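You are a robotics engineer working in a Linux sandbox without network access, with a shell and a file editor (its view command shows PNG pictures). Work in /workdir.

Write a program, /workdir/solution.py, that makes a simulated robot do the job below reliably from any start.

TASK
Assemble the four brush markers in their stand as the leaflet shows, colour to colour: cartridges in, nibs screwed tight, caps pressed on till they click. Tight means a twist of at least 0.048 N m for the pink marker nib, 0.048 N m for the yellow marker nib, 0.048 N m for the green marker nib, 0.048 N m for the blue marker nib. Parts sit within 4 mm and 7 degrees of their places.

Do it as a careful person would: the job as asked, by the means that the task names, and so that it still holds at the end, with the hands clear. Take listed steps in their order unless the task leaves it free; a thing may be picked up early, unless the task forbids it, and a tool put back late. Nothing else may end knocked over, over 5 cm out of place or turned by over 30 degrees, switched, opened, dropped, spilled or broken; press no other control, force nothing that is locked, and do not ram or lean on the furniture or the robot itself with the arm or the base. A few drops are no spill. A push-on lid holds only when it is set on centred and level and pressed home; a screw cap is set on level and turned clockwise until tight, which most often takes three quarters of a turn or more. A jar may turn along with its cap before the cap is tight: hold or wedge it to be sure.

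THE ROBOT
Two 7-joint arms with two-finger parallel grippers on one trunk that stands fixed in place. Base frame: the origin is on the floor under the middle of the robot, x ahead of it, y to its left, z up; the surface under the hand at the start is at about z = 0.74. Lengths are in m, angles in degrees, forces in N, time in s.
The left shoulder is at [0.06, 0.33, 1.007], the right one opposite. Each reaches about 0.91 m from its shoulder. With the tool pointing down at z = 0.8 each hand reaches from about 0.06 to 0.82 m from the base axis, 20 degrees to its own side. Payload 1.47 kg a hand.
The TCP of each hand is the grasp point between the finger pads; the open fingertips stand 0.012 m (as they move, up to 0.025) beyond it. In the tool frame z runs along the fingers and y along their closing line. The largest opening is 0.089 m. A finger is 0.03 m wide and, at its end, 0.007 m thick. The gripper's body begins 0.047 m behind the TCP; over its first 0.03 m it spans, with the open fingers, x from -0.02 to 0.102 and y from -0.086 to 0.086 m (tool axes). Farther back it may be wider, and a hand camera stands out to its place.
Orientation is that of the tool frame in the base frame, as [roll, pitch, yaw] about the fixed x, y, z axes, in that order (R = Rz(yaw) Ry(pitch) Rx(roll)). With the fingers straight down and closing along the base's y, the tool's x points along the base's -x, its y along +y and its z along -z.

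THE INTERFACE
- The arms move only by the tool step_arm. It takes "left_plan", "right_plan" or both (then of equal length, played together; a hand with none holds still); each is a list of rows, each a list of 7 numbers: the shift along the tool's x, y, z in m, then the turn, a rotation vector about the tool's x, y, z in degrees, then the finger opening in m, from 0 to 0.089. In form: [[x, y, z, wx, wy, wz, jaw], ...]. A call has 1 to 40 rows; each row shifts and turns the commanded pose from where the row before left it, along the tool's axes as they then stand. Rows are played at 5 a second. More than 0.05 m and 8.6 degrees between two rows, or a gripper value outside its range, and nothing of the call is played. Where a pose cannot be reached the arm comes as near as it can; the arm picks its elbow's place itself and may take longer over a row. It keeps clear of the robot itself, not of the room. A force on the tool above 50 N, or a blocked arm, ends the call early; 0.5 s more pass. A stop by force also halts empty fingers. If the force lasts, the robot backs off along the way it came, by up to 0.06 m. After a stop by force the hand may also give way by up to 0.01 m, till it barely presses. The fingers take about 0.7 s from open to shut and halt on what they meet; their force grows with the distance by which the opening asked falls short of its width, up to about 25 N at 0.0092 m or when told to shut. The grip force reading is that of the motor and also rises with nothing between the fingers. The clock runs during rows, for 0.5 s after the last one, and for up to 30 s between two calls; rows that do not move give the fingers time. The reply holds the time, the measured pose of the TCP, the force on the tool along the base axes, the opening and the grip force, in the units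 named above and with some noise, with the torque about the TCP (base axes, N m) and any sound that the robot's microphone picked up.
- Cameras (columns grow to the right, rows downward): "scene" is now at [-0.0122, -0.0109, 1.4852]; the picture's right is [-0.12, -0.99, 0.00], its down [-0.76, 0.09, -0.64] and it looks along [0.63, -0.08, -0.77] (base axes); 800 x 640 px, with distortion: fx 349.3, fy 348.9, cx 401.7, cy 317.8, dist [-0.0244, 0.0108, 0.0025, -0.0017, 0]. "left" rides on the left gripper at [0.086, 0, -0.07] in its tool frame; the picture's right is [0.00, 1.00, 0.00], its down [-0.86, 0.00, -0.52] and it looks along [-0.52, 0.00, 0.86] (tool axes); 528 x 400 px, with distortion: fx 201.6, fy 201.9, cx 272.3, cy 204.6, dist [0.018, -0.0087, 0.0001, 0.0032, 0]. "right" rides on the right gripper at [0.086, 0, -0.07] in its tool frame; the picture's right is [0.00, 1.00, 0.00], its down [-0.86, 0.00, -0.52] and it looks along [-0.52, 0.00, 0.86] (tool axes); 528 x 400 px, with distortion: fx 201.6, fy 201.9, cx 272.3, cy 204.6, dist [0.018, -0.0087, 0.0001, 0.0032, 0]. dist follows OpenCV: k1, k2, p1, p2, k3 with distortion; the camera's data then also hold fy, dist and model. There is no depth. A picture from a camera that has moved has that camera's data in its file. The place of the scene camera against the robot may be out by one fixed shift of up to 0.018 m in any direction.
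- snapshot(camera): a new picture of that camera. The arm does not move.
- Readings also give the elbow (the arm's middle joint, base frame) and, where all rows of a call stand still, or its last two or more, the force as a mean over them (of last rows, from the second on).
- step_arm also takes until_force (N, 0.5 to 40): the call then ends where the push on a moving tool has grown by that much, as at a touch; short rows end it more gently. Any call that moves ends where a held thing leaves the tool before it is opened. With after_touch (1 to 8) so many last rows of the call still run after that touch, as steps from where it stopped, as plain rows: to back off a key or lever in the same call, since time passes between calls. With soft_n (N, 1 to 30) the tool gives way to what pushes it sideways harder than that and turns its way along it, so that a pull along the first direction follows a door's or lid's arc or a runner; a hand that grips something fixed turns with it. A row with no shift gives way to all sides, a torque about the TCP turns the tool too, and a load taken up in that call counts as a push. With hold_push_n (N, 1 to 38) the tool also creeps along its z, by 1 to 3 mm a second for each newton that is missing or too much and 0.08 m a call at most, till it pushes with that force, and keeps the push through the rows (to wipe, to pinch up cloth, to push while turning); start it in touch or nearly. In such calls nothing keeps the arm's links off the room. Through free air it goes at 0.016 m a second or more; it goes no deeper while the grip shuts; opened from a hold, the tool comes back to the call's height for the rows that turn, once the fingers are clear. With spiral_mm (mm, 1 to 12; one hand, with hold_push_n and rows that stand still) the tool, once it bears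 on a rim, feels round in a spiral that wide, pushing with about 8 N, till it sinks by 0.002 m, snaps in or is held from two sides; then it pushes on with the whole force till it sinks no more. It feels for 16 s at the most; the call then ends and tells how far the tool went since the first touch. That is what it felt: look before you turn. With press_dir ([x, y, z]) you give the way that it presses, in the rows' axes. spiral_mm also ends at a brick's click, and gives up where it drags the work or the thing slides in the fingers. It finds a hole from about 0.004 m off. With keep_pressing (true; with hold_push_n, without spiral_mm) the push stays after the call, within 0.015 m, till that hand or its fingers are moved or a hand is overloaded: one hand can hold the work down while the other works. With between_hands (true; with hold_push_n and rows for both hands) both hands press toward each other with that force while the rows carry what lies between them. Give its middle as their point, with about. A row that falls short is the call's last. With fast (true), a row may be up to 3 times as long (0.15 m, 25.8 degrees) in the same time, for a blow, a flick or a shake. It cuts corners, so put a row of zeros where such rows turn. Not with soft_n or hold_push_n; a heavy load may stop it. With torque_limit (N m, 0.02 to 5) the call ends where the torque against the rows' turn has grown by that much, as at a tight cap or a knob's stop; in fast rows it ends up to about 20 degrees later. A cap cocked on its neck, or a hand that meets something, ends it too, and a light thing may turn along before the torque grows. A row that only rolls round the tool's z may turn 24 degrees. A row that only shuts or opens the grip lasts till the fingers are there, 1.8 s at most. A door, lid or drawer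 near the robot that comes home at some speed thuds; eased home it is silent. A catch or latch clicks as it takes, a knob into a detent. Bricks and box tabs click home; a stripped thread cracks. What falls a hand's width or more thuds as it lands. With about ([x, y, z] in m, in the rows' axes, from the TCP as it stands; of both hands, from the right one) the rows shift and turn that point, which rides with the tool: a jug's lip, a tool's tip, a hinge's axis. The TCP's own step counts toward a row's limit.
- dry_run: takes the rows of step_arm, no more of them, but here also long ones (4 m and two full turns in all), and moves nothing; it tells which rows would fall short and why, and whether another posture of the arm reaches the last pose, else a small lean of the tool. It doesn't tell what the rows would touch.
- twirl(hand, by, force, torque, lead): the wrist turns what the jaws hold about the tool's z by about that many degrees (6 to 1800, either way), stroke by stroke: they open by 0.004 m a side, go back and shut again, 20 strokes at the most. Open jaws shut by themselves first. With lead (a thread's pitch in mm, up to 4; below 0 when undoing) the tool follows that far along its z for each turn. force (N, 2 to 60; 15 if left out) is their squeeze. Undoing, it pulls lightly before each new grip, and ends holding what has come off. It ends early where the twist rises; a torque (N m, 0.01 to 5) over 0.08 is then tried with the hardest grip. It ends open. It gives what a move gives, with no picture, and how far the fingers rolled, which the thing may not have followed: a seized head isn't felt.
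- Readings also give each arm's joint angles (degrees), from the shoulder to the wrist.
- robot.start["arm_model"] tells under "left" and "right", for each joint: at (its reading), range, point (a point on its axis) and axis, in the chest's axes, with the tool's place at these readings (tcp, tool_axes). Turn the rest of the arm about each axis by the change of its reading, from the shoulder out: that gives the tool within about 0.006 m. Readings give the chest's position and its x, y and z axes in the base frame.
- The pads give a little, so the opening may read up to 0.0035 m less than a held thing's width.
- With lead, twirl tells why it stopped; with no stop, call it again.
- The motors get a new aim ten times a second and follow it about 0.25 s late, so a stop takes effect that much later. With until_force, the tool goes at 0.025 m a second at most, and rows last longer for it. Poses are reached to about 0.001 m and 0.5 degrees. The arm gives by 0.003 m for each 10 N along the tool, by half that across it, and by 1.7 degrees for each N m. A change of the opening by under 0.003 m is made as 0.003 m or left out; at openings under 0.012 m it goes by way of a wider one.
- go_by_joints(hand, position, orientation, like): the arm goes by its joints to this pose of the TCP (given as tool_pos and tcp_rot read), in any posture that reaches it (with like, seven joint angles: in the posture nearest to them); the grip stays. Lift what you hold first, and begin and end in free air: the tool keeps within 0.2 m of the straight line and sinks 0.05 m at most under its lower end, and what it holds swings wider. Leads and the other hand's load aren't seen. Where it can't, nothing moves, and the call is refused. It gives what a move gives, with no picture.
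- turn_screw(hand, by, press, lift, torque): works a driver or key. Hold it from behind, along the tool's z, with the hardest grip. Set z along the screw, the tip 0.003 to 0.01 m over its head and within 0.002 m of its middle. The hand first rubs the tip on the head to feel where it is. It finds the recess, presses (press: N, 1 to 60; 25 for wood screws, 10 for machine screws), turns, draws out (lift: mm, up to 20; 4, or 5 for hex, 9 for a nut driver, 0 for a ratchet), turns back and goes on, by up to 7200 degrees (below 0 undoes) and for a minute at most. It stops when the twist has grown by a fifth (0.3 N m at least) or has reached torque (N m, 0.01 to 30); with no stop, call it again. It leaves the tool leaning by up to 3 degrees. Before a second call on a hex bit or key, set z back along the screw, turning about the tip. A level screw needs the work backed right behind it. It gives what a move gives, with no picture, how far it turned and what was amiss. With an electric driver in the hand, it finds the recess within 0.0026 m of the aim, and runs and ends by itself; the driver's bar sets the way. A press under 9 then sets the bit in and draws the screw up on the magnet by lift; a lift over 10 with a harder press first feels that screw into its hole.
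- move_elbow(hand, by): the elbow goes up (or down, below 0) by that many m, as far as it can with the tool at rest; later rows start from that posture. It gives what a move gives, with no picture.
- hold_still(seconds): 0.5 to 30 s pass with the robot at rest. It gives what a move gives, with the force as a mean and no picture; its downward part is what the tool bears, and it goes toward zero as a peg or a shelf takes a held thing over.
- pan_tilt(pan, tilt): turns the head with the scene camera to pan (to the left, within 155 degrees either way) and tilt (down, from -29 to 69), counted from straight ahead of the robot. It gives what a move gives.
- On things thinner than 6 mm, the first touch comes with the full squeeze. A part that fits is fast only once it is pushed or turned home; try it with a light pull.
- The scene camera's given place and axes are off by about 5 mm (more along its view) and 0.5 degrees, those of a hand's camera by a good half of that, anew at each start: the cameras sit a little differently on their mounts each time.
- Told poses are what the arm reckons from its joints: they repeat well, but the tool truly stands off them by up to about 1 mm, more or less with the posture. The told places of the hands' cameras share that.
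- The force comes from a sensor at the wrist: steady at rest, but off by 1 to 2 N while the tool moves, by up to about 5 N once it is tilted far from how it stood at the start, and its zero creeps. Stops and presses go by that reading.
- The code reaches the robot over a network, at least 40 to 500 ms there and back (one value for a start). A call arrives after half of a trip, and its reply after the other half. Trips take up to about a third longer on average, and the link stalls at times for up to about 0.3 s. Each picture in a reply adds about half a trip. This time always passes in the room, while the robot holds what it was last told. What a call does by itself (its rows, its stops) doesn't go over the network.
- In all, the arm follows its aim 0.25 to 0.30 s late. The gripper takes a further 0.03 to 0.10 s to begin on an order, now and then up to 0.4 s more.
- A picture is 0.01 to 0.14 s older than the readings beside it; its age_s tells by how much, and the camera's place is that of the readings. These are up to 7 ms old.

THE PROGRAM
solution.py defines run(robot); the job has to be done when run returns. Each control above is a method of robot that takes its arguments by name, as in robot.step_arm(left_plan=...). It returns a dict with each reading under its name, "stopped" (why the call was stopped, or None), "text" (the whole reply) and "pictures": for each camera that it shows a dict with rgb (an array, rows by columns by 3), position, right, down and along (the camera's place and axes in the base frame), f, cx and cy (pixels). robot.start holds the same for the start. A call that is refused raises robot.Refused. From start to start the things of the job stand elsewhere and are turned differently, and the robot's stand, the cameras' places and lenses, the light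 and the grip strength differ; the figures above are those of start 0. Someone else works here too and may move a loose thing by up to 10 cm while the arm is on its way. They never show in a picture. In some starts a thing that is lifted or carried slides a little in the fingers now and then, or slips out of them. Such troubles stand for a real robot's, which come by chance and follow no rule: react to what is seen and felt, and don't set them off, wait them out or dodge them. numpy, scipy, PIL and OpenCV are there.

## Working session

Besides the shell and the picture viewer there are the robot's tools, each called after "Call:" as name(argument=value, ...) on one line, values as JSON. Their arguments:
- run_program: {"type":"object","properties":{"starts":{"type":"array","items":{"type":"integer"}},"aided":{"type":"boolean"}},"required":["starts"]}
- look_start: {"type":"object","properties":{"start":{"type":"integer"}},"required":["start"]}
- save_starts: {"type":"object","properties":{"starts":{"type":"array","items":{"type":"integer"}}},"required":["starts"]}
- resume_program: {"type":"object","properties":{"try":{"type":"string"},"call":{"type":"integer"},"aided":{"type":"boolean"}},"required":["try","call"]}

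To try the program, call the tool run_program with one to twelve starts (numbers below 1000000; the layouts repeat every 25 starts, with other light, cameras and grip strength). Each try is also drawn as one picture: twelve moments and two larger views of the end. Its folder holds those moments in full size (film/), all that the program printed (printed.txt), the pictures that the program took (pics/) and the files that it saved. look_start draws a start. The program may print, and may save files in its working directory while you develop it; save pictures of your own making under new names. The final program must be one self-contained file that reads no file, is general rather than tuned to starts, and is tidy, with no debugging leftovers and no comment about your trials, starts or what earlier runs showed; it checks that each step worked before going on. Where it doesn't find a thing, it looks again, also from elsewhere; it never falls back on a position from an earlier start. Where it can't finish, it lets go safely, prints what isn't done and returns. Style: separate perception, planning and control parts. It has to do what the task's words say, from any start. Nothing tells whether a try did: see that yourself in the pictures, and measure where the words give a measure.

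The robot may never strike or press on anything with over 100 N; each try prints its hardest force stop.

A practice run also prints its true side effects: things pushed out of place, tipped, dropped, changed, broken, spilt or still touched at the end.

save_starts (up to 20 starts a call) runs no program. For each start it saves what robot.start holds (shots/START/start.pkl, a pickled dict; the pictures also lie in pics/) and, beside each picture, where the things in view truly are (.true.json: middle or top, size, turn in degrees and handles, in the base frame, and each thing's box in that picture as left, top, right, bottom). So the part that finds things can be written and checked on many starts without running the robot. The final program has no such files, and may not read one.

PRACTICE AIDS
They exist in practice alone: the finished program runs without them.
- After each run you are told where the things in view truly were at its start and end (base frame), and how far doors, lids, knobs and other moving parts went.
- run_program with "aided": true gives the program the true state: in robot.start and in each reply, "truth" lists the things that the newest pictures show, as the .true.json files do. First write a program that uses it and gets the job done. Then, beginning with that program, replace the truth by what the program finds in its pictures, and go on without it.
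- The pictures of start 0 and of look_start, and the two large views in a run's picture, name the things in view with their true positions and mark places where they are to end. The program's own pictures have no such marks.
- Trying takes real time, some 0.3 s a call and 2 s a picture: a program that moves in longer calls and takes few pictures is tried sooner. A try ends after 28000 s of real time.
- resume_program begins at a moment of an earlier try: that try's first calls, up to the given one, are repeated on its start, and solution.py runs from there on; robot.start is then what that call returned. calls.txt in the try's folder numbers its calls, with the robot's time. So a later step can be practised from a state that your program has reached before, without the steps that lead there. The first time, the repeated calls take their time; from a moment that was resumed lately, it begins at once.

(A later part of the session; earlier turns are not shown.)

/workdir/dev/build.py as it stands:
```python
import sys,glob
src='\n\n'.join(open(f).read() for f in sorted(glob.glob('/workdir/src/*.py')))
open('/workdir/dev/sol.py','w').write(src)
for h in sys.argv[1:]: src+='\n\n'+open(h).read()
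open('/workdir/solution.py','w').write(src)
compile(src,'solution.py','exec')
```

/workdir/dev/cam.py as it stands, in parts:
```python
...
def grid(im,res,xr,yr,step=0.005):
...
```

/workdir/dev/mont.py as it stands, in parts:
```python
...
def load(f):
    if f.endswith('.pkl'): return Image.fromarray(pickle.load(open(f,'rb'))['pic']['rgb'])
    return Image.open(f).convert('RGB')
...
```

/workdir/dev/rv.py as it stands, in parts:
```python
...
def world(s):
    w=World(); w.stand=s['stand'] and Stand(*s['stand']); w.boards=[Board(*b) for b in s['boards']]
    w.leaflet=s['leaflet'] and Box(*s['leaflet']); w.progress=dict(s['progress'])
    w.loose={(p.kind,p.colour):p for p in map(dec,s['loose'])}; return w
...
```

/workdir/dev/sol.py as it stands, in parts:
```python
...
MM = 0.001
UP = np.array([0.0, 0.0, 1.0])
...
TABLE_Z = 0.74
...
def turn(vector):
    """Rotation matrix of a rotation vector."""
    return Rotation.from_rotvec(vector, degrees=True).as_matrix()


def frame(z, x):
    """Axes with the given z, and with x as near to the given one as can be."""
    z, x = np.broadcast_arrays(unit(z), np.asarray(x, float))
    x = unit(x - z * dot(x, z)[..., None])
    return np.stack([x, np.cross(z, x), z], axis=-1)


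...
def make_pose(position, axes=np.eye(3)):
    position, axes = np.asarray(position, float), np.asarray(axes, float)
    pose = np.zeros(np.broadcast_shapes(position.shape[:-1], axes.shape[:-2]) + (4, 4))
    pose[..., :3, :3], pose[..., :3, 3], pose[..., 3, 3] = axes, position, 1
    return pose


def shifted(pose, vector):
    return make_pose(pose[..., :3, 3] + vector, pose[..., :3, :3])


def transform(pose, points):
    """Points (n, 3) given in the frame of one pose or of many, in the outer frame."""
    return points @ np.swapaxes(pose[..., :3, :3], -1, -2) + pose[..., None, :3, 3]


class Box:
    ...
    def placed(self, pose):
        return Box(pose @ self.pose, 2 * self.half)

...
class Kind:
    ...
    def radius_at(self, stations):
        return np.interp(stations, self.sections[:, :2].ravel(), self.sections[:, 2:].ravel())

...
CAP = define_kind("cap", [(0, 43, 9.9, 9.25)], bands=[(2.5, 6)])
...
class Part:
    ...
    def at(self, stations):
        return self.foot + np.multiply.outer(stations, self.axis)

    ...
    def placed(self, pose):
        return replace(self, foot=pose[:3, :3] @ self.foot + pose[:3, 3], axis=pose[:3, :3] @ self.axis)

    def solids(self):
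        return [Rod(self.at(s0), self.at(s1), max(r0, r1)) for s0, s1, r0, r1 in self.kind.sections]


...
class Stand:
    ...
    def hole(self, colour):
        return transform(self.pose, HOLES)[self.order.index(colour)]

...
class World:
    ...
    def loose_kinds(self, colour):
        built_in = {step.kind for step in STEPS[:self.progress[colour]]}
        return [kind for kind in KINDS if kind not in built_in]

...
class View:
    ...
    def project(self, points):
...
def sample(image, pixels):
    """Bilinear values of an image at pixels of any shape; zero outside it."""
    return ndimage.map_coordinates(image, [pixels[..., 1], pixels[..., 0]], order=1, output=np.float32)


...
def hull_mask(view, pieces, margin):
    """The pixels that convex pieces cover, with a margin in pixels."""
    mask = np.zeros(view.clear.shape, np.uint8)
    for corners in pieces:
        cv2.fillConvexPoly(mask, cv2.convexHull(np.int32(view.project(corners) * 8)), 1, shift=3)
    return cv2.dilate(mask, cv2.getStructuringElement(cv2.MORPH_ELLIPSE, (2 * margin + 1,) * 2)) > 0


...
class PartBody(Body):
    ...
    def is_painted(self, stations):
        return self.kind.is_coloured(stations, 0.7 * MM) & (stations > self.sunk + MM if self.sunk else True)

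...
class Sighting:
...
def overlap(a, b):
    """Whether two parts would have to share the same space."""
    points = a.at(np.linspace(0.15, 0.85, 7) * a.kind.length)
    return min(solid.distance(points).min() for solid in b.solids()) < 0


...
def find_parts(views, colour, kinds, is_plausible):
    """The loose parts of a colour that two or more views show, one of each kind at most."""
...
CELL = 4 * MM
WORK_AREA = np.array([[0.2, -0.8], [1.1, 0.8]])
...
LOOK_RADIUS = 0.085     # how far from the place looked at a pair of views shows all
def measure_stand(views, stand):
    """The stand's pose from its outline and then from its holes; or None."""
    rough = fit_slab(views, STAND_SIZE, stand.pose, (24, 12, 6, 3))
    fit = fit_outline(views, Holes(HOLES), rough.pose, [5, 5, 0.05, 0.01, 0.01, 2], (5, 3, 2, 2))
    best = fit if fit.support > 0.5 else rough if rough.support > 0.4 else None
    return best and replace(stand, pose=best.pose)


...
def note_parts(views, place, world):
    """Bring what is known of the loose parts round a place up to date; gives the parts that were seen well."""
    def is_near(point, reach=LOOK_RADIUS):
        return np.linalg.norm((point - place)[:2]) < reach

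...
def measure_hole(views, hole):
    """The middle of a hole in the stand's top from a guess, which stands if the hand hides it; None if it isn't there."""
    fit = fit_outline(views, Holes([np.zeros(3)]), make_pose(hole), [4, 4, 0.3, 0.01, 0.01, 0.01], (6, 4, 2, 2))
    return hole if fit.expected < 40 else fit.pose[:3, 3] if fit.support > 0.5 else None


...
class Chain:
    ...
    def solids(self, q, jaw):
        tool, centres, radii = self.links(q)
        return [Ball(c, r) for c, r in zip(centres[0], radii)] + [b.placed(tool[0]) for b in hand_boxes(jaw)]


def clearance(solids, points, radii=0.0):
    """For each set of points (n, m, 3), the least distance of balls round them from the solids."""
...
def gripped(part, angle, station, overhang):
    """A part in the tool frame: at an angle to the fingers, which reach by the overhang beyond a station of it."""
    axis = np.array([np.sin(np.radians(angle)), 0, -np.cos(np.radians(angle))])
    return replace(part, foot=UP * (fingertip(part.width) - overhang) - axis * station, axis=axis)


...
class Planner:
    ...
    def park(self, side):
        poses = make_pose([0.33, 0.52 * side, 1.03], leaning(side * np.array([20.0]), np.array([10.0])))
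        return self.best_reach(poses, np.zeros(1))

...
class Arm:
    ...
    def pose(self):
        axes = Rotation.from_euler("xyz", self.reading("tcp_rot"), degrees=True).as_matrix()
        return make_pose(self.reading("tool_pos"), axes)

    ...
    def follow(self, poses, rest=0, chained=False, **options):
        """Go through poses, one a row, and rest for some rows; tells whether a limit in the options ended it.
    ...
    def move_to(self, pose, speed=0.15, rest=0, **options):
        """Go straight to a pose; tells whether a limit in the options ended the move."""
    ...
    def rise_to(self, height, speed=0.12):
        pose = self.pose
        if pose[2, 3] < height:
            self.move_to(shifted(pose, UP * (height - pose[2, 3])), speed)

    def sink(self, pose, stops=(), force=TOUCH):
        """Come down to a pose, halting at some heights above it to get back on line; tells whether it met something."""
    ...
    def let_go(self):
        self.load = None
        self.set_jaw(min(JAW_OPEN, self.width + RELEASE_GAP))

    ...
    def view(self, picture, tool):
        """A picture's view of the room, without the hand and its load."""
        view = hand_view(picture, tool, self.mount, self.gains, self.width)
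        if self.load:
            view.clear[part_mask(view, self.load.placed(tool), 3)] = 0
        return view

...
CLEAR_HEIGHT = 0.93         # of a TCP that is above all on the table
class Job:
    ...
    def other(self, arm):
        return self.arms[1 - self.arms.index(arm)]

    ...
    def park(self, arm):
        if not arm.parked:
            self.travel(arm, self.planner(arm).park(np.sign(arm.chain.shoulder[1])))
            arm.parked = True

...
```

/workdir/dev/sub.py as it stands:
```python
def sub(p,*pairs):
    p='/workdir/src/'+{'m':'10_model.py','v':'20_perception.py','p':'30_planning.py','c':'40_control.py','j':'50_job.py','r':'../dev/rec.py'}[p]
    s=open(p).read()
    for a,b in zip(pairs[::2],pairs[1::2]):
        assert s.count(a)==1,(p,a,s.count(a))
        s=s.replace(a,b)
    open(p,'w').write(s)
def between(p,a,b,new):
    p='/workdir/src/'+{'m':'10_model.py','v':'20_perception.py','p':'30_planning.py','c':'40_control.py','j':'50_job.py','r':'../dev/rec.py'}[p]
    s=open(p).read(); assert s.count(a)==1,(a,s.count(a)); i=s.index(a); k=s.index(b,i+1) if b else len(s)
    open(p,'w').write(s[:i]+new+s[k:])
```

```bash
cd /workdir && awk 'length>120 {print FILENAME":"FNR":"$0}' src/*.py | sed 's/^src\///'
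```

```text
10_model.py:186:        bands = [band for band in self.bands if band[0] < cut] + [band for band in upper.bands + station if band[0] > cut]
20_perception.py:290:        return self.is_painted(points[:, 2] + self.kind.length / 2) & (sample(view.fixed[self.colour], pixels + 2 * normals) == 0)
20_perception.py:312:                beyond = middles + (end - kind.length / 2) * axes + sign * along * (kind.radius_at(end) * end_on + 3 * MM)
20_perception.py:317:                seen = (view.clear > view.fixed[self.colour])[rows, columns] * (pixels[..., 0] == columns) * (pixels[..., 1] == rows)
20_perception.py:351:        hulls.append((view.project(corners), (255, 255 * coloured, 255 * coloured * np.clip((facing - 0.35) / 0.4, 0.15, 1))))
20_perception.py:429:    variants = [replace(part, foot=part.middle + sight * depth + part.axis * (shift - way * CAP.length / 2), axis=way * part.axis)
20_perception.py:458:                and not any(o.part.kind is part.kind or overlap(o.part, part) or overlap(part, o.part) for o in chosen)):
20_perception.py:480:    cells = np.stack(np.meshgrid(*(np.arange(a, b, CELL) for a, b in WORK_AREA.T), [height], indexing="ij"), -1)[:, :, 0]
20_perception.py:501:    rim = [(x + near, x + far, -y, y), (-x - far, -x - near, -y, y), (-x, x, y + near, y + far), (-x, x, -y - far, -y - near)]
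20_perception.py:564:    face = world.leaflet.half * [[-1, side, height] for side in (-1, 1) for height in (-0.45, 1)] if world.leaflet else None
20_perception.py:644:        sightings = find_parts(views, colour, world.loose_kinds(colour), lambda point: is_near(point, 1.4 * LOOK_RADIUS))
20_perception.py:699:    """The middle of a hole in the stand's top from a guess, which stands if the hand hides it; None if it isn't there."""
20_perception.py:707:        holes = (measure_hole(views, stand.hole(colour)) for stand in (measure_stand(views, world.stand), world.stand) if stand)
30_planning.py:199:    return [(4.0 + rank, gripped(replace(part, handle=1), 90, station, overhang)) for rank, overhang in enumerate(overhangs)]
30_planning.py:235:    """Where to look for a part: where it is known to be, then at the patches of its colour. With each, whether it may stand."""
30_planning.py:289:            allowed = 12 + 400 * np.linalg.norm(way[:, :3, 3], axis=1) + 1.3 * np.degrees(Rotation.from_matrix(way[:, :3, :3]).magnitude())
30_planning.py:294:        total = costs[index] + strain + np.linalg.norm(there - origin, axis=1) / 200 + 2 * np.clip(1 - room / 0.025, 0, 1)
30_planning.py:350:        turns, leans, backs = (grid.ravel() for grid in np.meshgrid([0, -25, 25, -60, 60, -95, 95], [0, -15, 15, 30], [0, 0.04]))
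30_planning.py:370:        return reach and replace(reach, load=load, jaw=jaws[np.argmin(costs[:, np.argmin(np.abs(poses - reach.pose).sum(axis=(1, 2)))])])
30_planning.py:375:                          & (np.abs(poses[:, :3, :3] - failed[:3, :3]).max(axis=(1, 2)) < 0.15)) for failed in self.failed_picks)
30_planning.py:465:        for cost, angle, stroke in sorted((a / 12 + (72 - s) / 20, a, s) for a in (0, 12, 24, 36) for s in (72, 48, 30)):
40_control.py:98:        return self.follow(make_pose(now[:3, 3] + shares * shift, turn(shares * rotation) @ now[:3, :3]), rest, **options)
50_job.py:135:            part = next((p for p in note_parts(views, place, self.world) if p.kind is kind and p.colour == colour), None)
50_job.py:205:        near = [(clearance(other.solids(), points)[0], other) for other in self.world.loose.values() if other is not part]
```

```bash
cd /workdir/dev && cat > e6.py <<'EOF'
from sub import sub, between
sub('m', '''The file has four parts: the shapes of the things and of the hand, perception,
planning and control. Lengths are in metres and angles in degrees; a pose is a
4 x 4 matrix in the base frame.
''', '''The file has five parts: the shapes of the things and of the hand, perception,
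planning, control, and the job that ties them together. Lengths are in metres
and angles in degrees; a pose is a 4 x 4 matrix in the base frame.
''',
'''        bands = [band for band in self.bands if band[0] < cut] + [band for band in upper.bands + station if band[0] > cut]
''', '''        bands = [band for band in self.bands if band[0] < cut]
        bands += [band for band in upper.bands + station if band[0] > cut]
''')
sub('v', '''        return self.is_painted(points[:, 2] + self.kind.length / 2) & (sample(view.fixed[self.colour], pixels + 2 * normals) == 0)
''', '''        stands_out = sample(view.fixed[self.colour], pixels + 2 * normals) == 0
        return self.is_painted(points[:, 2] + self.kind.length / 2) & stands_out
''',
'''                beyond = middles + (end - kind.length / 2) * axes + sign * along * (kind.radius_at(end) * end_on + 3 * MM)
''', '''                face = middles + (end - kind.length / 2) * axes
                beyond = face + sign * along * (kind.radius_at(end) * end_on + 3 * MM)
''',
'''                seen = (view.clear > view.fixed[self.colour])[rows, columns] * (pixels[..., 0] == columns) * (pixels[..., 1] == rows)
''', '''                in_picture = (pixels[..., 0] == columns) & (pixels[..., 1] == rows)
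                seen = (view.clear > view.fixed[self.colour])[rows, columns] & in_picture
''',
'''        hulls.append((view.project(corners), (255, 255 * coloured, 255 * coloured * np.clip((facing - 0.35) / 0.4, 0.15, 1))))
''', '''        sure = coloured * np.clip((facing - 0.35) / 0.4, 0.15, 1)
        hulls.append((view.project(corners), (255, 255 * coloured, 255 * sure)))
''',
'''    variants = [replace(part, foot=part.middle + sight * depth + part.axis * (shift - way * CAP.length / 2), axis=way * part.axis)
                for way in (1, -1) for shift in np.arange(-6, 7, 2) * MM for depth in np.arange(-10, 11, 5) * MM]
''', '''    reversed_part = replace(part, foot=part.at(CAP.length), axis=-part.axis)
    variants = [way.moved(sight * depth + part.axis * shift) for way in (part, reversed_part)
                for shift in np.arange(-6, 7, 2) * MM for depth in np.arange(-10, 11, 5) * MM]
''',
'''        if (sighting.quality > 0.78 and sighting.seen > 0.8 and TABLE_Z - 5 * MM < part.lowest < highest_ground + 5 * MM
                and not any(o.part.kind is part.kind or overlap(o.part, part) or overlap(part, o.part) for o in chosen)):
            chosen.append(sighting)
''', '''        rests = TABLE_Z - 5 * MM < part.lowest < highest_ground + 5 * MM
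        clashes = any(o.part.kind is part.kind or overlap(o.part, part) or overlap(part, o.part) for o in chosen)
        if sighting.quality > 0.78 and sighting.seen > 0.8 and rests and not clashes:
            chosen.append(sighting)
''',
'''    cells = np.stack(np.meshgrid(*(np.arange(a, b, CELL) for a, b in WORK_AREA.T), [height], indexing="ij"), -1)[:, :, 0]
''', '''    xs, ys = (np.arange(low, high, CELL) for low, high in WORK_AREA.T)
    cells = np.stack(np.meshgrid(xs, ys, [height], indexing="ij"), -1)[:, :, 0]
''',
'''    rim = [(x + near, x + far, -y, y), (-x - far, -x - near, -y, y), (-x, x, y + near, y + far), (-x, x, -y - far, -y - near)]
''', '''    rim = [(x + near, x + far, -y, y), (-x - far, -x - near, -y, y),
           (-x, x, y + near, y + far), (-x, x, -y - far, -y - near)]
''',
'''    face = world.leaflet.half * [[-1, side, height] for side in (-1, 1) for height in (-0.45, 1)] if world.leaflet else None
    prints = hull_mask(view, [] if face is None else [transform(world.leaflet.pose, face)], 2)
''', '''    leaflet, face = world.leaflet, [[-1, side, height] for side in (-1, 1) for height in (-0.45, 1)]
    prints = hull_mask(view, [transform(leaflet.pose, leaflet.half * face)] if leaflet else [], 2)
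''',
'''        sightings = find_parts(views, colour, world.loose_kinds(colour), lambda point: is_near(point, 1.4 * LOOK_RADIUS))
''', '''        sightings = find_parts(views, colour, world.loose_kinds(colour), lambda p: is_near(p, 1.4 * LOOK_RADIUS))
''',
'''    """The middle of a hole in the stand's top from a guess, which stands if the hand hides it; None if it isn't there."""''',
'''    """The middle of one of the stand's holes from a guess, which holds if the hand hides it; None if it isn't there."""''',
'''        holes = (measure_hole(views, stand.hole(colour)) for stand in (measure_stand(views, world.stand), world.stand) if stand)
''', '''        stands = (measure_stand(views, world.stand), world.stand)
        holes = (measure_hole(views, stand.hole(colour)) for stand in stands if stand)
''',
'''def measure_part(views, guess, spread, sunk=0.0, reaches=(5, 3, 2, 2), across=UP):
    """Refine a part's pose. The spread's z is along the part and its x as near as can be to `across`."""
    axes = frame(guess.axis, across + np.array([1e-3, 0, 0]))
''', '''def measure_part(views, guess, spread, sunk=0.0, reaches=(5, 3, 2, 2)):
    """Refine a part's pose. The spread's z is along the part and, for one that lies, its x is upward."""
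    axes = frame(guess.axis, UP + np.array([1e-3, 0, 0]))
''')
sub('p', '''    return [(4.0 + rank, gripped(replace(part, handle=1), 90, station, overhang)) for rank, overhang in enumerate(overhangs)]
''', '''    by_neck = replace(part, handle=1)
    return [(4.0 + rank, gripped(by_neck, 90, station, overhang)) for rank, overhang in enumerate(overhangs)]
''',
'''    """Where to look for a part: where it is known to be, then at the patches of its colour. With each, whether it may stand."""
''', '''    """Where to look for a part, and whether it may stand there: its known place, then the patches of its colour."""
''',
'''            allowed = 12 + 400 * np.linalg.norm(way[:, :3, 3], axis=1) + 1.3 * np.degrees(Rotation.from_matrix(way[:, :3, :3]).magnitude())
''', '''            turned = np.degrees(Rotation.from_matrix(way[:, :3, :3]).magnitude())
            allowed = 12 + 400 * np.linalg.norm(way[:, :3, 3], axis=1) + 1.3 * turned     # degrees for any joint
''',
'''        total = costs[index] + strain + np.linalg.norm(there - origin, axis=1) / 200 + 2 * np.clip(1 - room / 0.025, 0, 1)
''', '''        total = costs[index] + strain + np.linalg.norm(there - origin, axis=1) / 200
        total += 2 * np.clip(1 - room / 0.025, 0, 1)
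''',
'''        turns, leans, backs = (grid.ravel() for grid in np.meshgrid([0, -25, 25, -60, 60, -95, 95], [0, -15, 15, 30], [0, 0.04]))
''', '''        grids = np.meshgrid([0, -25, 25, -60, 60, -95, 95], [0, -15, 15, 30], [0, 0.04])
        turns, leans, backs = (grid.ravel() for grid in grids)
''',
'''        return reach and replace(reach, load=load, jaw=jaws[np.argmin(costs[:, np.argmin(np.abs(poses - reach.pose).sum(axis=(1, 2)))])])
''', '''        if reach is None:
            return None
        chosen = np.argmin(np.abs(poses - reach.pose).sum(axis=(1, 2)))
        return replace(reach, load=load, jaw=jaws[np.argmin(costs[:, chosen])])
''',
'''        return sum(2.0 * ((np.linalg.norm(poses[:, :3, 3] - failed[:3, 3], axis=1) < 5 * MM)
                          & (np.abs(poses[:, :3, :3] - failed[:3, :3]).max(axis=(1, 2)) < 0.15)) for failed in self.failed_picks)
''', '''        return sum(2.0 * ((np.linalg.norm(poses[:, :3, 3] - failed[:3, 3], axis=1) < 5 * MM)
                          & (np.abs(poses[:, :3, :3] - failed[:3, :3]).max(axis=(1, 2)) < 0.15))
                   for failed in self.failed_picks)
''',
'''        for cost, angle, stroke in sorted((a / 12 + (72 - s) / 20, a, s) for a in (0, 12, 24, 36) for s in (72, 48, 30)):
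''', '''        ways = itertools.product((0, 12, 24, 36), (72, 48, 30))
        for cost, angle, stroke in sorted((angle / 12 + (72 - stroke) / 20, angle, stroke) for angle, stroke in ways):
''')
sub('c', '''    def move_to(self, pose, speed=0.15, rest=0, **options):''', '''    def move_to(self, pose, speed=0.15, **options):''',
'''        return self.follow(make_pose(now[:3, 3] + shares * shift, turn(shares * rotation) @ now[:3, :3]), rest, **options)
''', '''        return self.follow(make_pose(now[:3, 3] + shares * shift, turn(shares * rotation) @ now[:3, :3]), **options)
''')
sub('j', '''            part = next((p for p in note_parts(views, place, self.world) if p.kind is kind and p.colour == colour), None)
''', '''            found = note_parts(views, place, self.world)
            part = next((part for part in found if part.kind is kind and part.colour == colour), None)
''',
'''        near = [(clearance(other.solids(), points)[0], other) for other in self.world.loose.values() if other is not part]
        for moved in [part] + [other for gap, other in sorted(near, key=lambda pair: pair[0]) if gap < 30 * MM]:
''', '''        gaps = {other: clearance(other.solids(), points)[0] for other in self.world.loose.values() if other is not part}
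        for moved in [part] + [other for other in sorted(gaps, key=gaps.get) if gaps[other] < 30 * MM]:
''',
'''    def wind_up(self):
        """Leave the hands empty and clear, and tell what is not done."""
        for move in (self.withdraw, *(functools.partial(self.park, arm) for arm in self.arms)):
''', '''    def clear_away(self, arm):
        """Park an arm. A load that could not be laid on a free patch is set down right under the hand."""
        if arm.load:
            arm.sink(shifted(arm.pose, UP * (TABLE_Z - arm.load.placed(arm.pose).lowest)))
            arm.let_go()
            arm.rise_to(CLEAR_HEIGHT)
        self.park(arm)

    def wind_up(self):
        """Leave the hands empty and clear, and tell what is not done."""
        for move in (self.withdraw, *(functools.partial(self.clear_away, arm) for arm in self.arms)):
''')
EOF
python3 e6.py && cd .. && python3 dev/build.py dev/rec.py && awk 'length>120 {print FILENAME":"FNR": "length}' src/*.py; grep -n "rest=" src/*.py | cut -c1-120
```

```text
src/40_control.py:74:    def follow(self, poses, rest=0, chained=False, **options):
src/40_control.py:101:        self.follow([], rest=2)
src/40_control.py:105:        self.follow([], rest=1)
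```

Call:
run_program(starts=[100,102,113,116,118,119,122,106,105,111,117,120], aided=true)

```text
start 100: the program ran to its end; ended at 1983 s after 1137 calls; force stops 0; side effects: none; picture: runs/024_start100/film.png
truly, at the start (base frame, m): marker stand middle [0.522, -0.08, 0.759], turned -96.0 degrees; pink marker barrel middle [0.608, 0.285, 0.785], turned -90.0 degrees; pink ink cartridge middle [0.493, 0.225, 0.775], turned -90.0 degrees; yellow marker barrel middle [0.608, 0.165, 0.785], turned -90.0 degrees; yellow ink cartridge middle [0.493, 0.285, 0.775], turned -90.0 degrees; green marker barrel middle [0.608, 0.345, 0.785], turned -90.0 degrees; green ink cartridge middle [0.493, 0.165, 0.775], turned -90.0 degrees; blue marker barrel middle [0.608, 0.225, 0.785], turned -90.0 degrees; blue ink cartridge middle [0.493, 0.345, 0.775], turned -90.0 degrees; pink marker nib middle [0.64, -0.439, 0.759], turned 115.0 degrees; pink marker cap middle [0.54, -0.454, 0.759], turned 120.0 degrees; yellow marker nib middle [0.688, -0.333, 0.759], turned 179.0 degrees; yellow marker cap middle [0.667, -0.275, 0.759], turned -84.0 degrees; green marker nib middle [0.468, -0.378, 0.759], turned -82.0 degrees; green marker cap middle [0.565, -0.346, 0.759], turned -170.0 degrees; blue marker nib middle [0.566, -0.28, 0.759], turned -29.0 degrees
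truly, at the end (base frame, m): marker stand middle [0.522, -0.08, 0.759], turned -96.0 degrees; pink marker barrel middle [0.54, 0.015, 0.793], turned -124.0 degrees; yellow marker barrel middle [0.533, -0.049, 0.793], turned -121.0 degrees; green marker barrel middle [0.526, -0.112, 0.793], turned -131.0 degrees; blue marker barrel middle [0.519, -0.176, 0.793], turned -132.0 degrees; pink marker nib middle [0.54, 0.015, 0.858], turned 158.0 degrees; pink marker cap middle [0.54, 0.015, 0.876], turned 157.0 degrees; yellow marker nib middle [0.533, -0.049, 0.858], turned 145.0 degrees; yellow marker cap middle [0.533, -0.049, 0.876], turned 138.0 degrees; green marker nib middle [0.526, -0.112, 0.858], turned 159.0 degrees; green marker cap middle [0.526, -0.112, 0.876], turned -143.0 degrees; blue marker nib middle [0.519, -0.176, 0.858], turned -70.0 degrees; blue marker cap middle [0.519, -0.176, 0.876], turned 131.0 degrees; nib board middle [0.553, -0.365, 0.748], turned -90.0 degrees; barrel board middle [0.553, 0.255, 0.75], turned -90.0 degrees
Setback at 'cap set on', green: the green cap is no longer where it was.
Setback at 'cap set on', blue: go_by_joints was refused: it found no way there; nothing moved.
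All four markers are assembled.

start 102: the program ran to its end; ended at 1937 s after 1159 calls; force stops 0; side effects: none; picture: runs/024_start102/film.png
truly, at the start (base frame, m): marker stand middle [0.554, -0.057, 0.759], turned -88.0 degrees; pink marker barrel middle [0.608, 0.285, 0.785], turned -90.0 degrees; pink ink cartridge middle [0.493, 0.225, 0.775], turned -90.0 degrees; yellow marker barrel middle [0.608, 0.165, 0.785], turned -90.0 degrees; yellow ink cartridge middle [0.493, 0.285, 0.775], turned -90.0 degrees; green marker barrel middle [0.608, 0.345, 0.785], turned -90.0 degrees; green ink cartridge middle [0.493, 0.165, 0.775], turned -90.0 degrees; blue marker barrel middle [0.608, 0.225, 0.785], turned -90.0 degrees; blue ink cartridge middle [0.493, 0.345, 0.775], turned -90.0 degrees; pink marker nib middle [0.437, -0.457, 0.759], turned 49.0 degrees; pink marker cap middle [0.533, -0.431, 0.759], turned 59.0 degrees; yellow marker nib middle [0.649, -0.359, 0.759], turned -157.0 degrees; yellow marker cap middle [0.484, -0.474, 0.759], turned 174.0 degrees; green marker nib middle [0.605, -0.384, 0.759], turned -155.0 degrees; green marker cap middle [0.518, -0.296, 0.759], turned 45.0 degrees; blue marker nib middle [0.49, -0.433, 0.759], turned -137.0 degrees
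truly, at the end (base frame, m): marker stand middle [0.554, -0.057, 0.759], turned -88.0 degrees; pink marker barrel middle [0.56, 0.039, 0.793], turned -123.0 degrees; yellow marker barrel middle [0.561, -0.025, 0.793], turned -121.0 degrees; green marker barrel middle [0.563, -0.09, 0.793], turned -161.0 degrees; blue marker barrel middle [0.565, -0.153, 0.793], turned -162.0 degrees; pink marker nib middle [0.56, 0.039, 0.858], turned -166.0 degrees; pink marker cap middle [0.56, 0.039, 0.876], turned 22.0 degrees; yellow marker nib middle [0.561, -0.025, 0.858], turned -161.0 degrees; yellow marker cap middle [0.561, -0.025, 0.876], turned 173.0 degrees; green marker nib middle [0.563, -0.09, 0.858], turned -93.0 degrees; green marker cap middle [0.563, -0.09, 0.876], turned -60.0 degrees; blue marker nib middle [0.565, -0.153, 0.858], turned -65.0 degrees; blue marker cap middle [0.565, -0.153, 0.876], turned -68.0 degrees; nib board middle [0.536, -0.35, 0.748], turned -88.0 degrees; barrel board middle [0.553, 0.255, 0.75], turned -90.0 degrees
Setback at 'cap set on', pink: the pink cap is no longer where it was.
All four markers are assembled.

start 113: the program ran to its end; ended at 1499 s after 1085 calls; force stops 0; side effects: none; picture: runs/024_start113/film.png
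truly, at the start (base frame, m): marker stand middle [0.556, 0.027, 0.759], turned -85.0 degrees; pink marker barrel middle [0.608, 0.385, 0.785], turned -90.0 degrees; pink ink cartridge middle [0.493, 0.325, 0.775], turned -90.0 degrees; yellow marker barrel middle [0.608, 0.265, 0.785], turned -90.0 degrees; yellow ink cartridge middle [0.493, 0.385, 0.775], turned -90.0 degrees; green marker barrel middle [0.608, 0.445, 0.785], turned -90.0 degrees; green ink cartridge middle [0.493, 0.265, 0.775], turned -90.0 degrees; blue marker barrel middle [0.608, 0.325, 0.785], turned -90.0 degrees; blue ink cartridge middle [0.493, 0.445, 0.775], turned -90.0 degrees; pink marker nib middle [0.436, -0.259, 0.759], turned -69.0 degrees; pink marker cap middle [0.442, -0.311, 0.759], turned -106.0 degrees; yellow marker nib middle [0.659, -0.34, 0.759], turned -92.0 degrees; yellow marker cap middle [0.52, -0.216, 0.759], turned -44.0 degrees; green marker nib middle [0.499, -0.367, 0.759], turned 21.0 degrees; green marker cap middle [0.657, -0.264, 0.759], turned -42.0 degrees; blue marker nib middle [0.542, -0.338, 0.759], turned -69.0 degrees
truly, at the end (base frame, m): marker stand middle [0.556, 0.027, 0.759], turned -85.0 degrees; pink marker barrel middle [0.555, 0.124, 0.793], turned -127.0 degrees; yellow marker barrel middle [0.561, 0.06, 0.793], turned -111.0 degrees; green marker barrel middle [0.567, -0.004, 0.793], turned -105.0 degrees; blue marker barrel middle [0.573, -0.068, 0.793], turned -125.0 degrees; pink marker nib middle [0.555, 0.124, 0.858], turned 169.0 degrees; pink marker cap middle [0.555, 0.124, 0.876], turned 180.0 degrees; yellow marker nib middle [0.561, 0.06, 0.858], turned 171.0 degrees; yellow marker cap middle [0.561, 0.06, 0.876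], turned -172.0 degrees; green marker nib middle [0.567, -0.004, 0.858], turned -91.0 degrees; green marker cap middle [0.567, -0.004, 0.876], turned -72.0 degrees; blue marker nib middle [0.573, -0.068, 0.858], turned -92.0 degrees; blue marker cap middle [0.573, -0.068, 0.876], turned -72.0 degrees; barrel board middle [0.553, 0.355, 0.75], turned -90.0 degrees; nib board middle [0.537, -0.257, 0.748], turned -91.0 degrees
All four markers are assembled.

start 116: the program ran to its end; ended at 1774 s after 1116 calls; force stops 0; side effects: none; picture: runs/024_start116/film.png
truly, at the start (base frame, m): marker stand middle [0.547, -0.114, 0.759], turned -90.0 degrees; pink marker barrel middle [0.608, 0.235, 0.785], turned -90.0 degrees; pink ink cartridge middle [0.493, 0.175, 0.775], turned -90.0 degrees; yellow marker barrel middle [0.608, 0.115, 0.785], turned -90.0 degrees; yellow ink cartridge middle [0.493, 0.235, 0.775], turned -90.0 degrees; green marker barrel middle [0.608, 0.295, 0.785], turned -90.0 degrees; green ink cartridge middle [0.493, 0.115, 0.775], turned -90.0 degrees; blue marker barrel middle [0.608, 0.175, 0.785], turned -90.0 degrees; blue ink cartridge middle [0.493, 0.295, 0.775], turned -90.0 degrees; pink marker nib middle [0.651, -0.423, 0.759], turned 149.0 degrees; pink marker cap middle [0.542, -0.432, 0.759], turned 26.0 degrees; yellow marker nib middle [0.527, -0.391, 0.759], turned -99.0 degrees; yellow marker cap middle [0.667, -0.469, 0.759], turned 81.0 degrees; green marker nib middle [0.65, -0.53, 0.759], turned -96.0 degrees; green marker cap middle [0.483, -0.512, 0.759], turned 118.0 degrees; blue marker nib middle [0.54, -0.521, 0.759], turned 35.0 degrees
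truly, at the end (base frame, m): marker stand middle [0.542, -0.114, 0.759], turned -90.0 degrees; pink marker barrel middle [0.549, -0.018, 0.793], turned -124.0 degrees; yellow marker barrel middle [0.55, -0.082, 0.793], turned -146.0 degrees; green marker barrel middle [0.55, -0.146, 0.793], turned -146.0 degrees; blue marker barrel middle [0.55, -0.21, 0.793], turned -146.0 degrees; pink marker nib middle [0.549, -0.018, 0.858], turned -68.0 degrees; pink marker cap middle [0.549, -0.018, 0.876], turned 125.0 degrees; yellow marker nib middle [0.55, -0.082, 0.858], turned 155.0 degrees; yellow marker cap middle [0.55, -0.082, 0.876], turned 168.0 degrees; green marker nib middle [0.55, -0.146, 0.858], turned -91.0 degrees; green marker cap middle [0.55, -0.146, 0.876], turned -105.0 degrees; blue marker nib middle [0.55, -0.21, 0.858], turned -72.0 degrees; blue marker cap middle [0.55, -0.21, 0.876], turned -111.0 degrees; nib board middle [0.553, -0.413, 0.748], turned -86.0 degrees
All four markers are assembled.

start 118: the program ran to its end; ended at 1778 s after 1089 calls; force stops 0; side effects: none; picture: runs/024_start118/film.png
truly, at the start (base frame, m): marker stand middle [0.593, 0.023, 0.759], turned -86.0 degrees; pink marker barrel middle [0.658, 0.385, 0.785], turned -90.0 degrees; pink ink cartridge middle [0.543, 0.325, 0.775], turned -90.0 degrees; yellow marker barrel middle [0.658, 0.265, 0.785], turned -90.0 degrees; yellow ink cartridge middle [0.543, 0.385, 0.775], turned -90.0 degrees; green marker barrel middle [0.658, 0.445, 0.785], turned -90.0 degrees; green ink cartridge middle [0.543, 0.265, 0.775], turned -90.0 degrees; blue marker barrel middle [0.658, 0.325, 0.785], turned -90.0 degrees; blue ink cartridge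 middle [0.543, 0.445, 0.775], turned -90.0 degrees; pink marker nib middle [0.622, -0.192, 0.759], turned -174.0 degrees; pink marker cap middle [0.644, -0.316, 0.759], turned -169.0 degrees; yellow marker nib middle [0.621, -0.262, 0.759], turned 166.0 degrees; yellow marker cap middle [0.72, -0.251, 0.759], turned -145.0 degrees; green marker nib middle [0.59, -0.384, 0.759], turned -177.0 degrees; green marker cap middle [0.732, -0.381, 0.759], turned 148.0 degrees; blue marker nib middle [0.514, -0.369, 0.759], turned 107.0 degrees
truly, at the end (base frame, m): marker stand middle [0.593, 0.023, 0.759], turned -86.0 degrees; pink marker barrel middle [0.593, 0.12, 0.793], turned -125.0 degrees; yellow marker barrel middle [0.598, 0.056, 0.793], turned -113.0 degrees; green marker barrel middle [0.603, -0.008, 0.793], turned -136.0 degrees; blue marker barrel middle [0.607, -0.072, 0.793], turned -121.0 degrees; pink marker nib middle [0.593, 0.12, 0.858], turned -141.0 degrees; pink marker cap middle [0.593, 0.12, 0.876], turned -151.0 degrees; yellow marker nib middle [0.598, 0.056, 0.858], turned -171.0 degrees; yellow marker cap middle [0.598, 0.056, 0.876], turned 167.0 degrees; green marker nib middle [0.603, -0.008, 0.858], turned 142.0 degrees; green marker cap middle [0.603, -0.008, 0.876], turned 151.0 degrees; blue marker nib middle [0.607, -0.072, 0.858], turned -111.0 degrees; blue marker cap middle [0.607, -0.072, 0.876], turned -79.0 degrees; barrel board middle [0.603, 0.355, 0.75], turned -90.0 degrees
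Setback at 'nib set on', green: the green nib is no longer where it was.
All four markers are assembled.

start 119: the program ran to its end; ended at 1501 s after 1098 calls; force stops 0; side effects: none; picture: runs/024_start119/film.png
truly, at the start (base frame, m): marker stand middle [0.534, 0.022, 0.759], turned -88.0 degrees; pink marker barrel middle [0.608, 0.385, 0.785], turned -90.0 degrees; pink ink cartridge middle [0.493, 0.325, 0.775], turned -90.0 degrees; yellow marker barrel middle [0.608, 0.265, 0.785], turned -90.0 degrees; yellow ink cartridge middle [0.493, 0.385, 0.775], turned -90.0 degrees; green marker barrel middle [0.608, 0.445, 0.785], turned -90.0 degrees; green ink cartridge middle [0.493, 0.265, 0.775], turned -90.0 degrees; blue marker barrel middle [0.608, 0.325, 0.785], turned -90.0 degrees; blue ink cartridge middle [0.493, 0.445, 0.775], turned -90.0 degrees; pink marker nib middle [0.669, -0.29, 0.759], turned -158.0 degrees; pink marker cap middle [0.435, -0.275, 0.759], turned 105.0 degrees; yellow marker nib middle [0.646, -0.203, 0.759], turned -135.0 degrees; yellow marker cap middle [0.446, -0.198, 0.759], turned 80.0 degrees; green marker nib middle [0.584, -0.31, 0.759], turned 162.0 degrees; green marker cap middle [0.569, -0.177, 0.759], turned -171.0 degrees; blue marker nib middle [0.593, -0.379, 0.759], turned -55.0 degrees
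truly, at the end (base frame, m): marker stand middle [0.534, 0.022, 0.759], turned -88.0 degrees; pink marker barrel middle [0.539, 0.118, 0.793], turned -124.0 degrees; yellow marker barrel middle [0.541, 0.054, 0.793], turned -114.0 degrees; green marker barrel middle [0.543, -0.01, 0.793], turned -125.0 degrees; blue marker barrel middle [0.545, -0.074, 0.793], turned -99.0 degrees; pink marker nib middle [0.539, 0.118, 0.858], turned 160.0 degrees; pink marker cap middle [0.539, 0.118, 0.876], turned 175.0 degrees; yellow marker nib middle [0.541, 0.054, 0.858], turned 161.0 degrees; yellow marker cap middle [0.541, 0.054, 0.876], turned 173.0 degrees; green marker nib middle [0.543, -0.01, 0.858], turned -172.0 degrees; green marker cap middle [0.543, -0.01, 0.876], turned 150.0 degrees; blue marker nib middle [0.545, -0.074, 0.858], turned 144.0 degrees; blue marker cap middle [0.545, -0.074, 0.876], turned 170.0 degrees; barrel board middle [0.553, 0.355, 0.75], turned -90.0 degrees; nib board middle [0.542, -0.259, 0.748], turned -90.0 degrees
All four markers are assembled.

start 122: the program ran to its end; ended at 1818 s after 1132 calls; force stops 0; side effects: none; picture: runs/024_start122/film.png
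truly, at the start (base frame, m): marker stand middle [0.549, 0.035, 0.759], turned -90.0 degrees; pink marker barrel middle [0.608, 0.385, 0.785], turned -90.0 degrees; pink ink cartridge middle [0.493, 0.325, 0.775], turned -90.0 degrees; yellow marker barrel middle [0.608, 0.265, 0.785], turned -90.0 degrees; yellow ink cartridge middle [0.493, 0.385, 0.775], turned -90.0 degrees; green marker barrel middle [0.608, 0.445, 0.785], turned -90.0 degrees; green ink cartridge middle [0.493, 0.265, 0.775], turned -90.0 degrees; blue marker barrel middle [0.608, 0.325, 0.785], turned -90.0 degrees; blue ink cartridge middle [0.493, 0.445, 0.775], turned -90.0 degrees; pink marker nib middle [0.671, -0.2, 0.759], turned 158.0 degrees; pink marker cap middle [0.568, -0.252, 0.759], turned -174.0 degrees; yellow marker nib middle [0.45, -0.265, 0.759], turned -162.0 degrees; yellow marker cap middle [0.591, -0.386, 0.759], turned -114.0 degrees; green marker nib middle [0.445, -0.37, 0.759], turned 14.0 degrees; green marker cap middle [0.519, -0.191, 0.759], turned -148.0 degrees; blue marker nib middle [0.562, -0.326, 0.759], turned -26.0 degrees
truly, at the end (base frame, m): marker stand middle [0.549, 0.035, 0.759], turned -90.0 degrees; pink marker barrel middle [0.556, 0.131, 0.793], turned -124.0 degrees; yellow marker barrel middle [0.557, 0.067, 0.793], turned -112.0 degrees; green marker barrel middle [0.557, 0.003, 0.793], turned -116.0 degrees; blue marker barrel middle [0.558, -0.06, 0.793], turned -123.0 degrees; pink marker nib middle [0.556, 0.131, 0.858], turned -159.0 degrees; pink marker cap middle [0.556, 0.131, 0.876], turned -48.0 degrees; yellow marker nib middle [0.557, 0.067, 0.858], turned 168.0 degrees; yellow marker cap middle [0.557, 0.067,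 0.876], turned -168.0 degrees; green marker nib middle [0.557, 0.003, 0.858], turned -92.0 degrees; green marker cap middle [0.557, 0.003, 0.876], turned -102.0 degrees; blue marker nib middle [0.558, -0.06, 0.858], turned 144.0 degrees; blue marker cap middle [0.558, -0.06, 0.876], turned -68.0 degrees; barrel board middle [0.553, 0.355, 0.75], turned -90.0 degrees; nib board middle [0.555, -0.257, 0.748], turned -92.0 degrees
Setback at 'cap set on', pink: the pink cap is no longer where it was.
All four markers are assembled.

start 106: the program ran to its end; ended at 1542 s after 1113 calls; force stops 0; side effects: none; picture: runs/024_start106/film.png
truly, at the start (base frame, m): marker stand middle [0.482, 0.019, 0.759], turned -98.0 degrees; pink marker barrel middle [0.558, 0.385, 0.785], turned -90.0 degrees; pink ink cartridge middle [0.443, 0.325, 0.775], turned -90.0 degrees; yellow marker barrel middle [0.558, 0.265, 0.785], turned -90.0 degrees; yellow ink cartridge middle [0.443, 0.385, 0.775], turned -90.0 degrees; green marker barrel middle [0.558, 0.445, 0.785], turned -90.0 degrees; green ink cartridge middle [0.443, 0.265, 0.775], turned -90.0 degrees; blue marker barrel middle [0.558, 0.325, 0.785], turned -90.0 degrees; blue ink cartridge middle [0.443, 0.445, 0.775], turned -90.0 degrees; pink marker nib middle [0.544, -0.066, 0.75], turned -65.0 degrees; pink marker cap middle [0.502, -0.389, 0.759], turned 93.0 degrees; yellow marker nib middle [0.537, -0.315, 0.759], turned 139.0 degrees; yellow marker cap middle [0.409, -0.362, 0.759], turned 77.0 degrees; green marker nib middle [0.624, -0.31, 0.759], turned 88.0 degrees; green marker cap middle [0.453, -0.321, 0.759], turned 120.0 degrees; blue marker nib middle [0.64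, -0.269, 0.759], turned 75.0 degrees
truly, at the end (base frame, m): marker stand middle [0.482, 0.019, 0.759], turned -98.0 degrees; pink marker barrel middle [0.503, 0.113, 0.793], turned -121.0 degrees; yellow marker barrel middle [0.494, 0.05, 0.793], turned -113.0 degrees; green marker barrel middle [0.486, -0.014, 0.793], turned -146.0 degrees; blue marker barrel middle [0.477, -0.077, 0.793], turned -164.0 degrees; pink marker nib middle [0.503, 0.113, 0.858], turned 78.0 degrees; pink marker cap middle [0.503, 0.113, 0.876], turned 166.0 degrees; yellow marker nib middle [0.494, 0.05, 0.858], turned 91.0 degrees; yellow marker cap middle [0.494, 0.05, 0.876], turned 106.0 degrees; green marker nib middle [0.486, -0.014, 0.858], turned -74.0 degrees; green marker cap middle [0.486, -0.014, 0.876], turned -61.0 degrees; blue marker nib middle [0.477, -0.077, 0.858], turned -48.0 degrees; blue marker cap middle [0.477, -0.077, 0.876], turned -83.0 degrees; barrel board middle [0.503, 0.355, 0.75], turned -90.0 degrees; nib board middle [0.503, -0.265, 0.748], turned -90.0 degrees
All four markers are assembled.

start 105: the program ran to its end; ended at 1529 s after 1123 calls; force stops 0; side effects: none; picture: runs/024_start105/film.png
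truly, at the start (base frame, m): marker stand middle [0.509, -0.081, 0.759], turned -89.0 degrees; pink marker barrel middle [0.558, 0.285, 0.785], turned -90.0 degrees; pink ink cartridge middle [0.443, 0.225, 0.775], turned -90.0 degrees; yellow marker barrel middle [0.558, 0.165, 0.785], turned -90.0 degrees; yellow ink cartridge middle [0.443, 0.285, 0.775], turned -90.0 degrees; green marker barrel middle [0.558, 0.345, 0.785], turned -90.0 degrees; green ink cartridge middle [0.443, 0.165, 0.775], turned -90.0 degrees; blue marker barrel middle [0.558, 0.225, 0.785], turned -90.0 degrees; blue ink cartridge middle [0.443, 0.345, 0.775], turned -90.0 degrees; pink marker nib middle [0.593, -0.432, 0.759], turned -156.0 degrees; pink marker cap middle [0.492, -0.302, 0.759], turned 66.0 degrees; yellow marker nib middle [0.617, -0.386, 0.759], turned 161.0 degrees; yellow marker cap middle [0.388, -0.301, 0.759], turned -15.0 degrees; green marker nib middle [0.409, -0.451, 0.759], turned -1.0 degrees; green marker cap middle [0.408, -0.34, 0.759], turned -135.0 degrees; blue marker nib middle [0.636, -0.477, 0.759], turned 146.0 degrees
truly, at the end (base frame, m): marker stand middle [0.509, -0.081, 0.759], turned -89.0 degrees; pink marker barrel middle [0.515, 0.015, 0.793], turned -129.0 degrees; yellow marker barrel middle [0.517, -0.049, 0.793], turned -149.0 degrees; green marker barrel middle [0.518, -0.113, 0.793], turned -167.0 degrees; blue marker barrel middle [0.52, -0.177, 0.793], turned 122.0 degrees; pink marker nib middle [0.515, 0.015, 0.858], turned 141.0 degrees; pink marker cap middle [0.515, 0.015, 0.876], turned 161.0 degrees; yellow marker nib middle [0.517, -0.049, 0.858], turned 160.0 degrees; yellow marker cap middle [0.517, -0.049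, 0.876], turned 170.0 degrees; green marker nib middle [0.518, -0.113, 0.858], turned -91.0 degrees; green marker cap middle [0.518, -0.113, 0.876], turned -100.0 degrees; blue marker nib middle [0.52, -0.177, 0.858], turned -79.0 degrees; blue marker cap middle [0.52, -0.177, 0.876], turned -100.0 degrees; nib board middle [0.503, -0.365, 0.748], turned -90.0 degrees; barrel board middle [0.503, 0.255, 0.75], turned -90.0 degrees
All four markers are assembled.

start 111: the program ran to its end; ended at 1922 s after 1063 calls; force stops 0; side effects: none; picture: runs/024_start111/film.png
truly, at the start (base frame, m): marker stand middle [0.633, 0.027, 0.759], turned -95.0 degrees; pink marker barrel middle [0.708, 0.385, 0.785], turned -90.0 degrees; pink ink cartridge middle [0.593, 0.325, 0.775], turned -90.0 degrees; yellow marker barrel middle [0.708, 0.265, 0.785], turned -90.0 degrees; yellow ink cartridge middle [0.593, 0.385, 0.775], turned -90.0 degrees; green marker barrel middle [0.708, 0.445, 0.785], turned -90.0 degrees; green ink cartridge middle [0.593, 0.265, 0.775], turned -90.0 degrees; blue marker barrel middle [0.708, 0.325, 0.785], turned -90.0 degrees; blue ink cartridge middle [0.593, 0.445, 0.775], turned -90.0 degrees; pink marker nib middle [0.548, -0.174, 0.759], turned 8.0 degrees; pink marker cap middle [0.648, -0.349, 0.759], turned -17.0 degrees; yellow marker nib middle [0.706, -0.336, 0.759], turned 23.0 degrees; yellow marker cap middle [0.694, -0.215, 0.759], turned 174.0 degrees; green marker nib middle [0.628, -0.252, 0.759], turned -86.0 degrees; green marker cap middle [0.751, -0.273, 0.759], turned 140.0 degrees; blue marker nib middle [0.537, -0.377, 0.759], turned 141.0 degrees
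truly, at the end (base frame, m): marker stand middle [0.633, 0.027, 0.759], turned -95.0 degrees; pink marker barrel middle [0.65, 0.122, 0.793], turned -114.0 degrees; yellow marker barrel middle [0.643, 0.059, 0.793], turned -110.0 degrees; green marker barrel middle [0.638, -0.005, 0.793], turned -129.0 degrees; blue marker barrel middle [0.632, -0.069, 0.793], turned -131.0 degrees; pink marker nib middle [0.65, 0.122, 0.858], turned 172.0 degrees; pink marker cap middle [0.65, 0.122, 0.876], turned -139.0 degrees; yellow marker nib middle [0.643, 0.059, 0.858], turned 176.0 degrees; yellow marker cap middle [0.643, 0.059, 0.876], turned -161.0 degrees; green marker nib middle [0.638, -0.005, 0.858], turned 151.0 degrees; green marker cap middle [0.638, -0.005, 0.876], turned 139.0 degrees; blue marker nib middle [0.632, -0.069, 0.858], turned -80.0 degrees; blue marker cap middle [0.632, -0.069, 0.876], turned 162.0 degrees
All four markers are assembled.

start 117: the program ran to its end; ended at 1663 s after 1121 calls; force stops 0; side effects: none; picture: runs/024_start117/film.png
truly, at the start (base frame, m): marker stand middle [0.637, -0.031, 0.759], turned -98.0 degrees; pink marker barrel middle [0.708, 0.335, 0.785], turned -90.0 degrees; pink ink cartridge middle [0.593, 0.275, 0.775], turned -90.0 degrees; yellow marker barrel middle [0.708, 0.215, 0.785], turned -90.0 degrees; yellow ink cartridge middle [0.593, 0.335, 0.775], turned -90.0 degrees; green marker barrel middle [0.708, 0.395, 0.785], turned -90.0 degrees; green ink cartridge middle [0.593, 0.215, 0.775], turned -90.0 degrees; blue marker barrel middle [0.708, 0.275, 0.785], turned -90.0 degrees; blue ink cartridge middle [0.593, 0.395, 0.775], turned -90.0 degrees; pink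 marker nib middle [0.733, -0.301, 0.759], turned 30.0 degrees; pink marker cap middle [0.642, -0.273, 0.759], turned -1.0 degrees; yellow marker nib middle [0.537, -0.299, 0.759], turned -126.0 degrees; yellow marker cap middle [0.651, -0.343, 0.759], turned 36.0 degrees; green marker nib middle [0.748, -0.513, 0.749], turned -50.0 degrees; green marker cap middle [0.748, -0.351, 0.759], turned -24.0 degrees; blue marker nib middle [0.581, -0.402, 0.759], turned 45.0 degrees
truly, at the end (base frame, m): marker stand middle [0.636, -0.031, 0.759], turned -98.0 degrees; pink marker barrel middle [0.658, 0.062, 0.793], turned -127.0 degrees; yellow marker barrel middle [0.649, 0.0, 0.793], turned -109.0 degrees; green marker barrel middle [0.64, -0.064, 0.793], turned -133.0 degrees; blue marker barrel middle [0.631, -0.127, 0.793], turned -171.0 degrees; pink marker nib middle [0.658, 0.062, 0.858], turned -150.0 degrees; pink marker cap middle [0.658, 0.062, 0.876], turned -79.0 degrees; yellow marker nib middle [0.649, 0.0, 0.858], turned 147.0 degrees; yellow marker cap middle [0.649, 0.0, 0.876], turned -172.0 degrees; green marker nib middle [0.64, -0.064, 0.858], turned -110.0 degrees; green marker cap middle [0.64, -0.064, 0.876], turned -173.0 degrees; blue marker nib middle [0.631, -0.127, 0.858], turned -85.0 degrees; blue marker cap middle [0.631, -0.127, 0.876], turned 98.0 degrees
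Setback at 'nib set on', green: the green nib has slid in the fingers.
All four markers are assembled.

start 120: the program ran to its end; ended at 1676 s after 1131 calls; force stops 0; side effects: none; picture: runs/024_start120/film.png
truly, at the start (base frame, m): marker stand middle [0.536, -0.03, 0.759], turned -99.0 degrees; pink marker barrel middle [0.608, 0.335, 0.785], turned -90.0 degrees; pink ink cartridge middle [0.493, 0.275, 0.775], turned -90.0 degrees; yellow marker barrel middle [0.608, 0.215, 0.785], turned -90.0 degrees; yellow ink cartridge middle [0.493, 0.335, 0.775], turned -90.0 degrees; green marker barrel middle [0.608, 0.395, 0.785], turned -90.0 degrees; green ink cartridge middle [0.493, 0.215, 0.775], turned -90.0 degrees; blue marker barrel middle [0.608, 0.275, 0.785], turned -90.0 degrees; blue ink cartridge middle [0.493, 0.395, 0.775], turned -90.0 degrees; pink marker nib middle [0.656, -0.411, 0.759], turned 120.0 degrees; pink marker cap middle [0.691, -0.263, 0.759], turned -163.0 degrees; yellow marker nib middle [0.515, -0.271, 0.759], turned 169.0 degrees; yellow marker cap middle [0.665, -0.372, 0.759], turned -107.0 degrees; green marker nib middle [0.558, -0.433, 0.759], turned 45.0 degrees; green marker cap middle [0.476, -0.278, 0.759], turned 155.0 degrees; blue marker nib middle [0.538, -0.23, 0.759], turned -159.0 degrees
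truly, at the end (base frame, m): marker stand middle [0.536, -0.03, 0.759], turned -98.0 degrees; pink marker barrel middle [0.559, 0.064, 0.793], turned -110.0 degrees; yellow marker barrel middle [0.548, 0.001, 0.793], turned -110.0 degrees; green marker barrel middle [0.54, -0.062, 0.793], turned -109.0 degrees; blue marker barrel middle [0.53, -0.126, 0.793], turned -126.0 degrees; pink marker nib middle [0.559, 0.064, 0.858], turned 155.0 degrees; pink marker cap middle [0.559, 0.064, 0.876], turned 161.0 degrees; yellow marker nib middle [0.548, 0.001, 0.858], turned 117.0 degrees; yellow marker cap middle [0.548, 0.001, 0.876], turned 138.0 degrees; green marker nib middle [0.54, -0.062, 0.858], turned 129.0 degrees; green marker cap middle [0.54, -0.062, 0.876], turned -73.0 degrees; blue marker nib middle [0.53, -0.126, 0.858], turned 144.0 degrees; blue marker cap middle [0.53, -0.126, 0.876], turned -27.0 degrees; nib board middle [0.553, -0.315, 0.748], turned -90.0 degrees; barrel board middle [0.553, 0.305, 0.75], turned -90.0 degrees
Setback at 'nib set on', yellow: the fingers met something beside the yellow nib.
All four markers are assembled.
```

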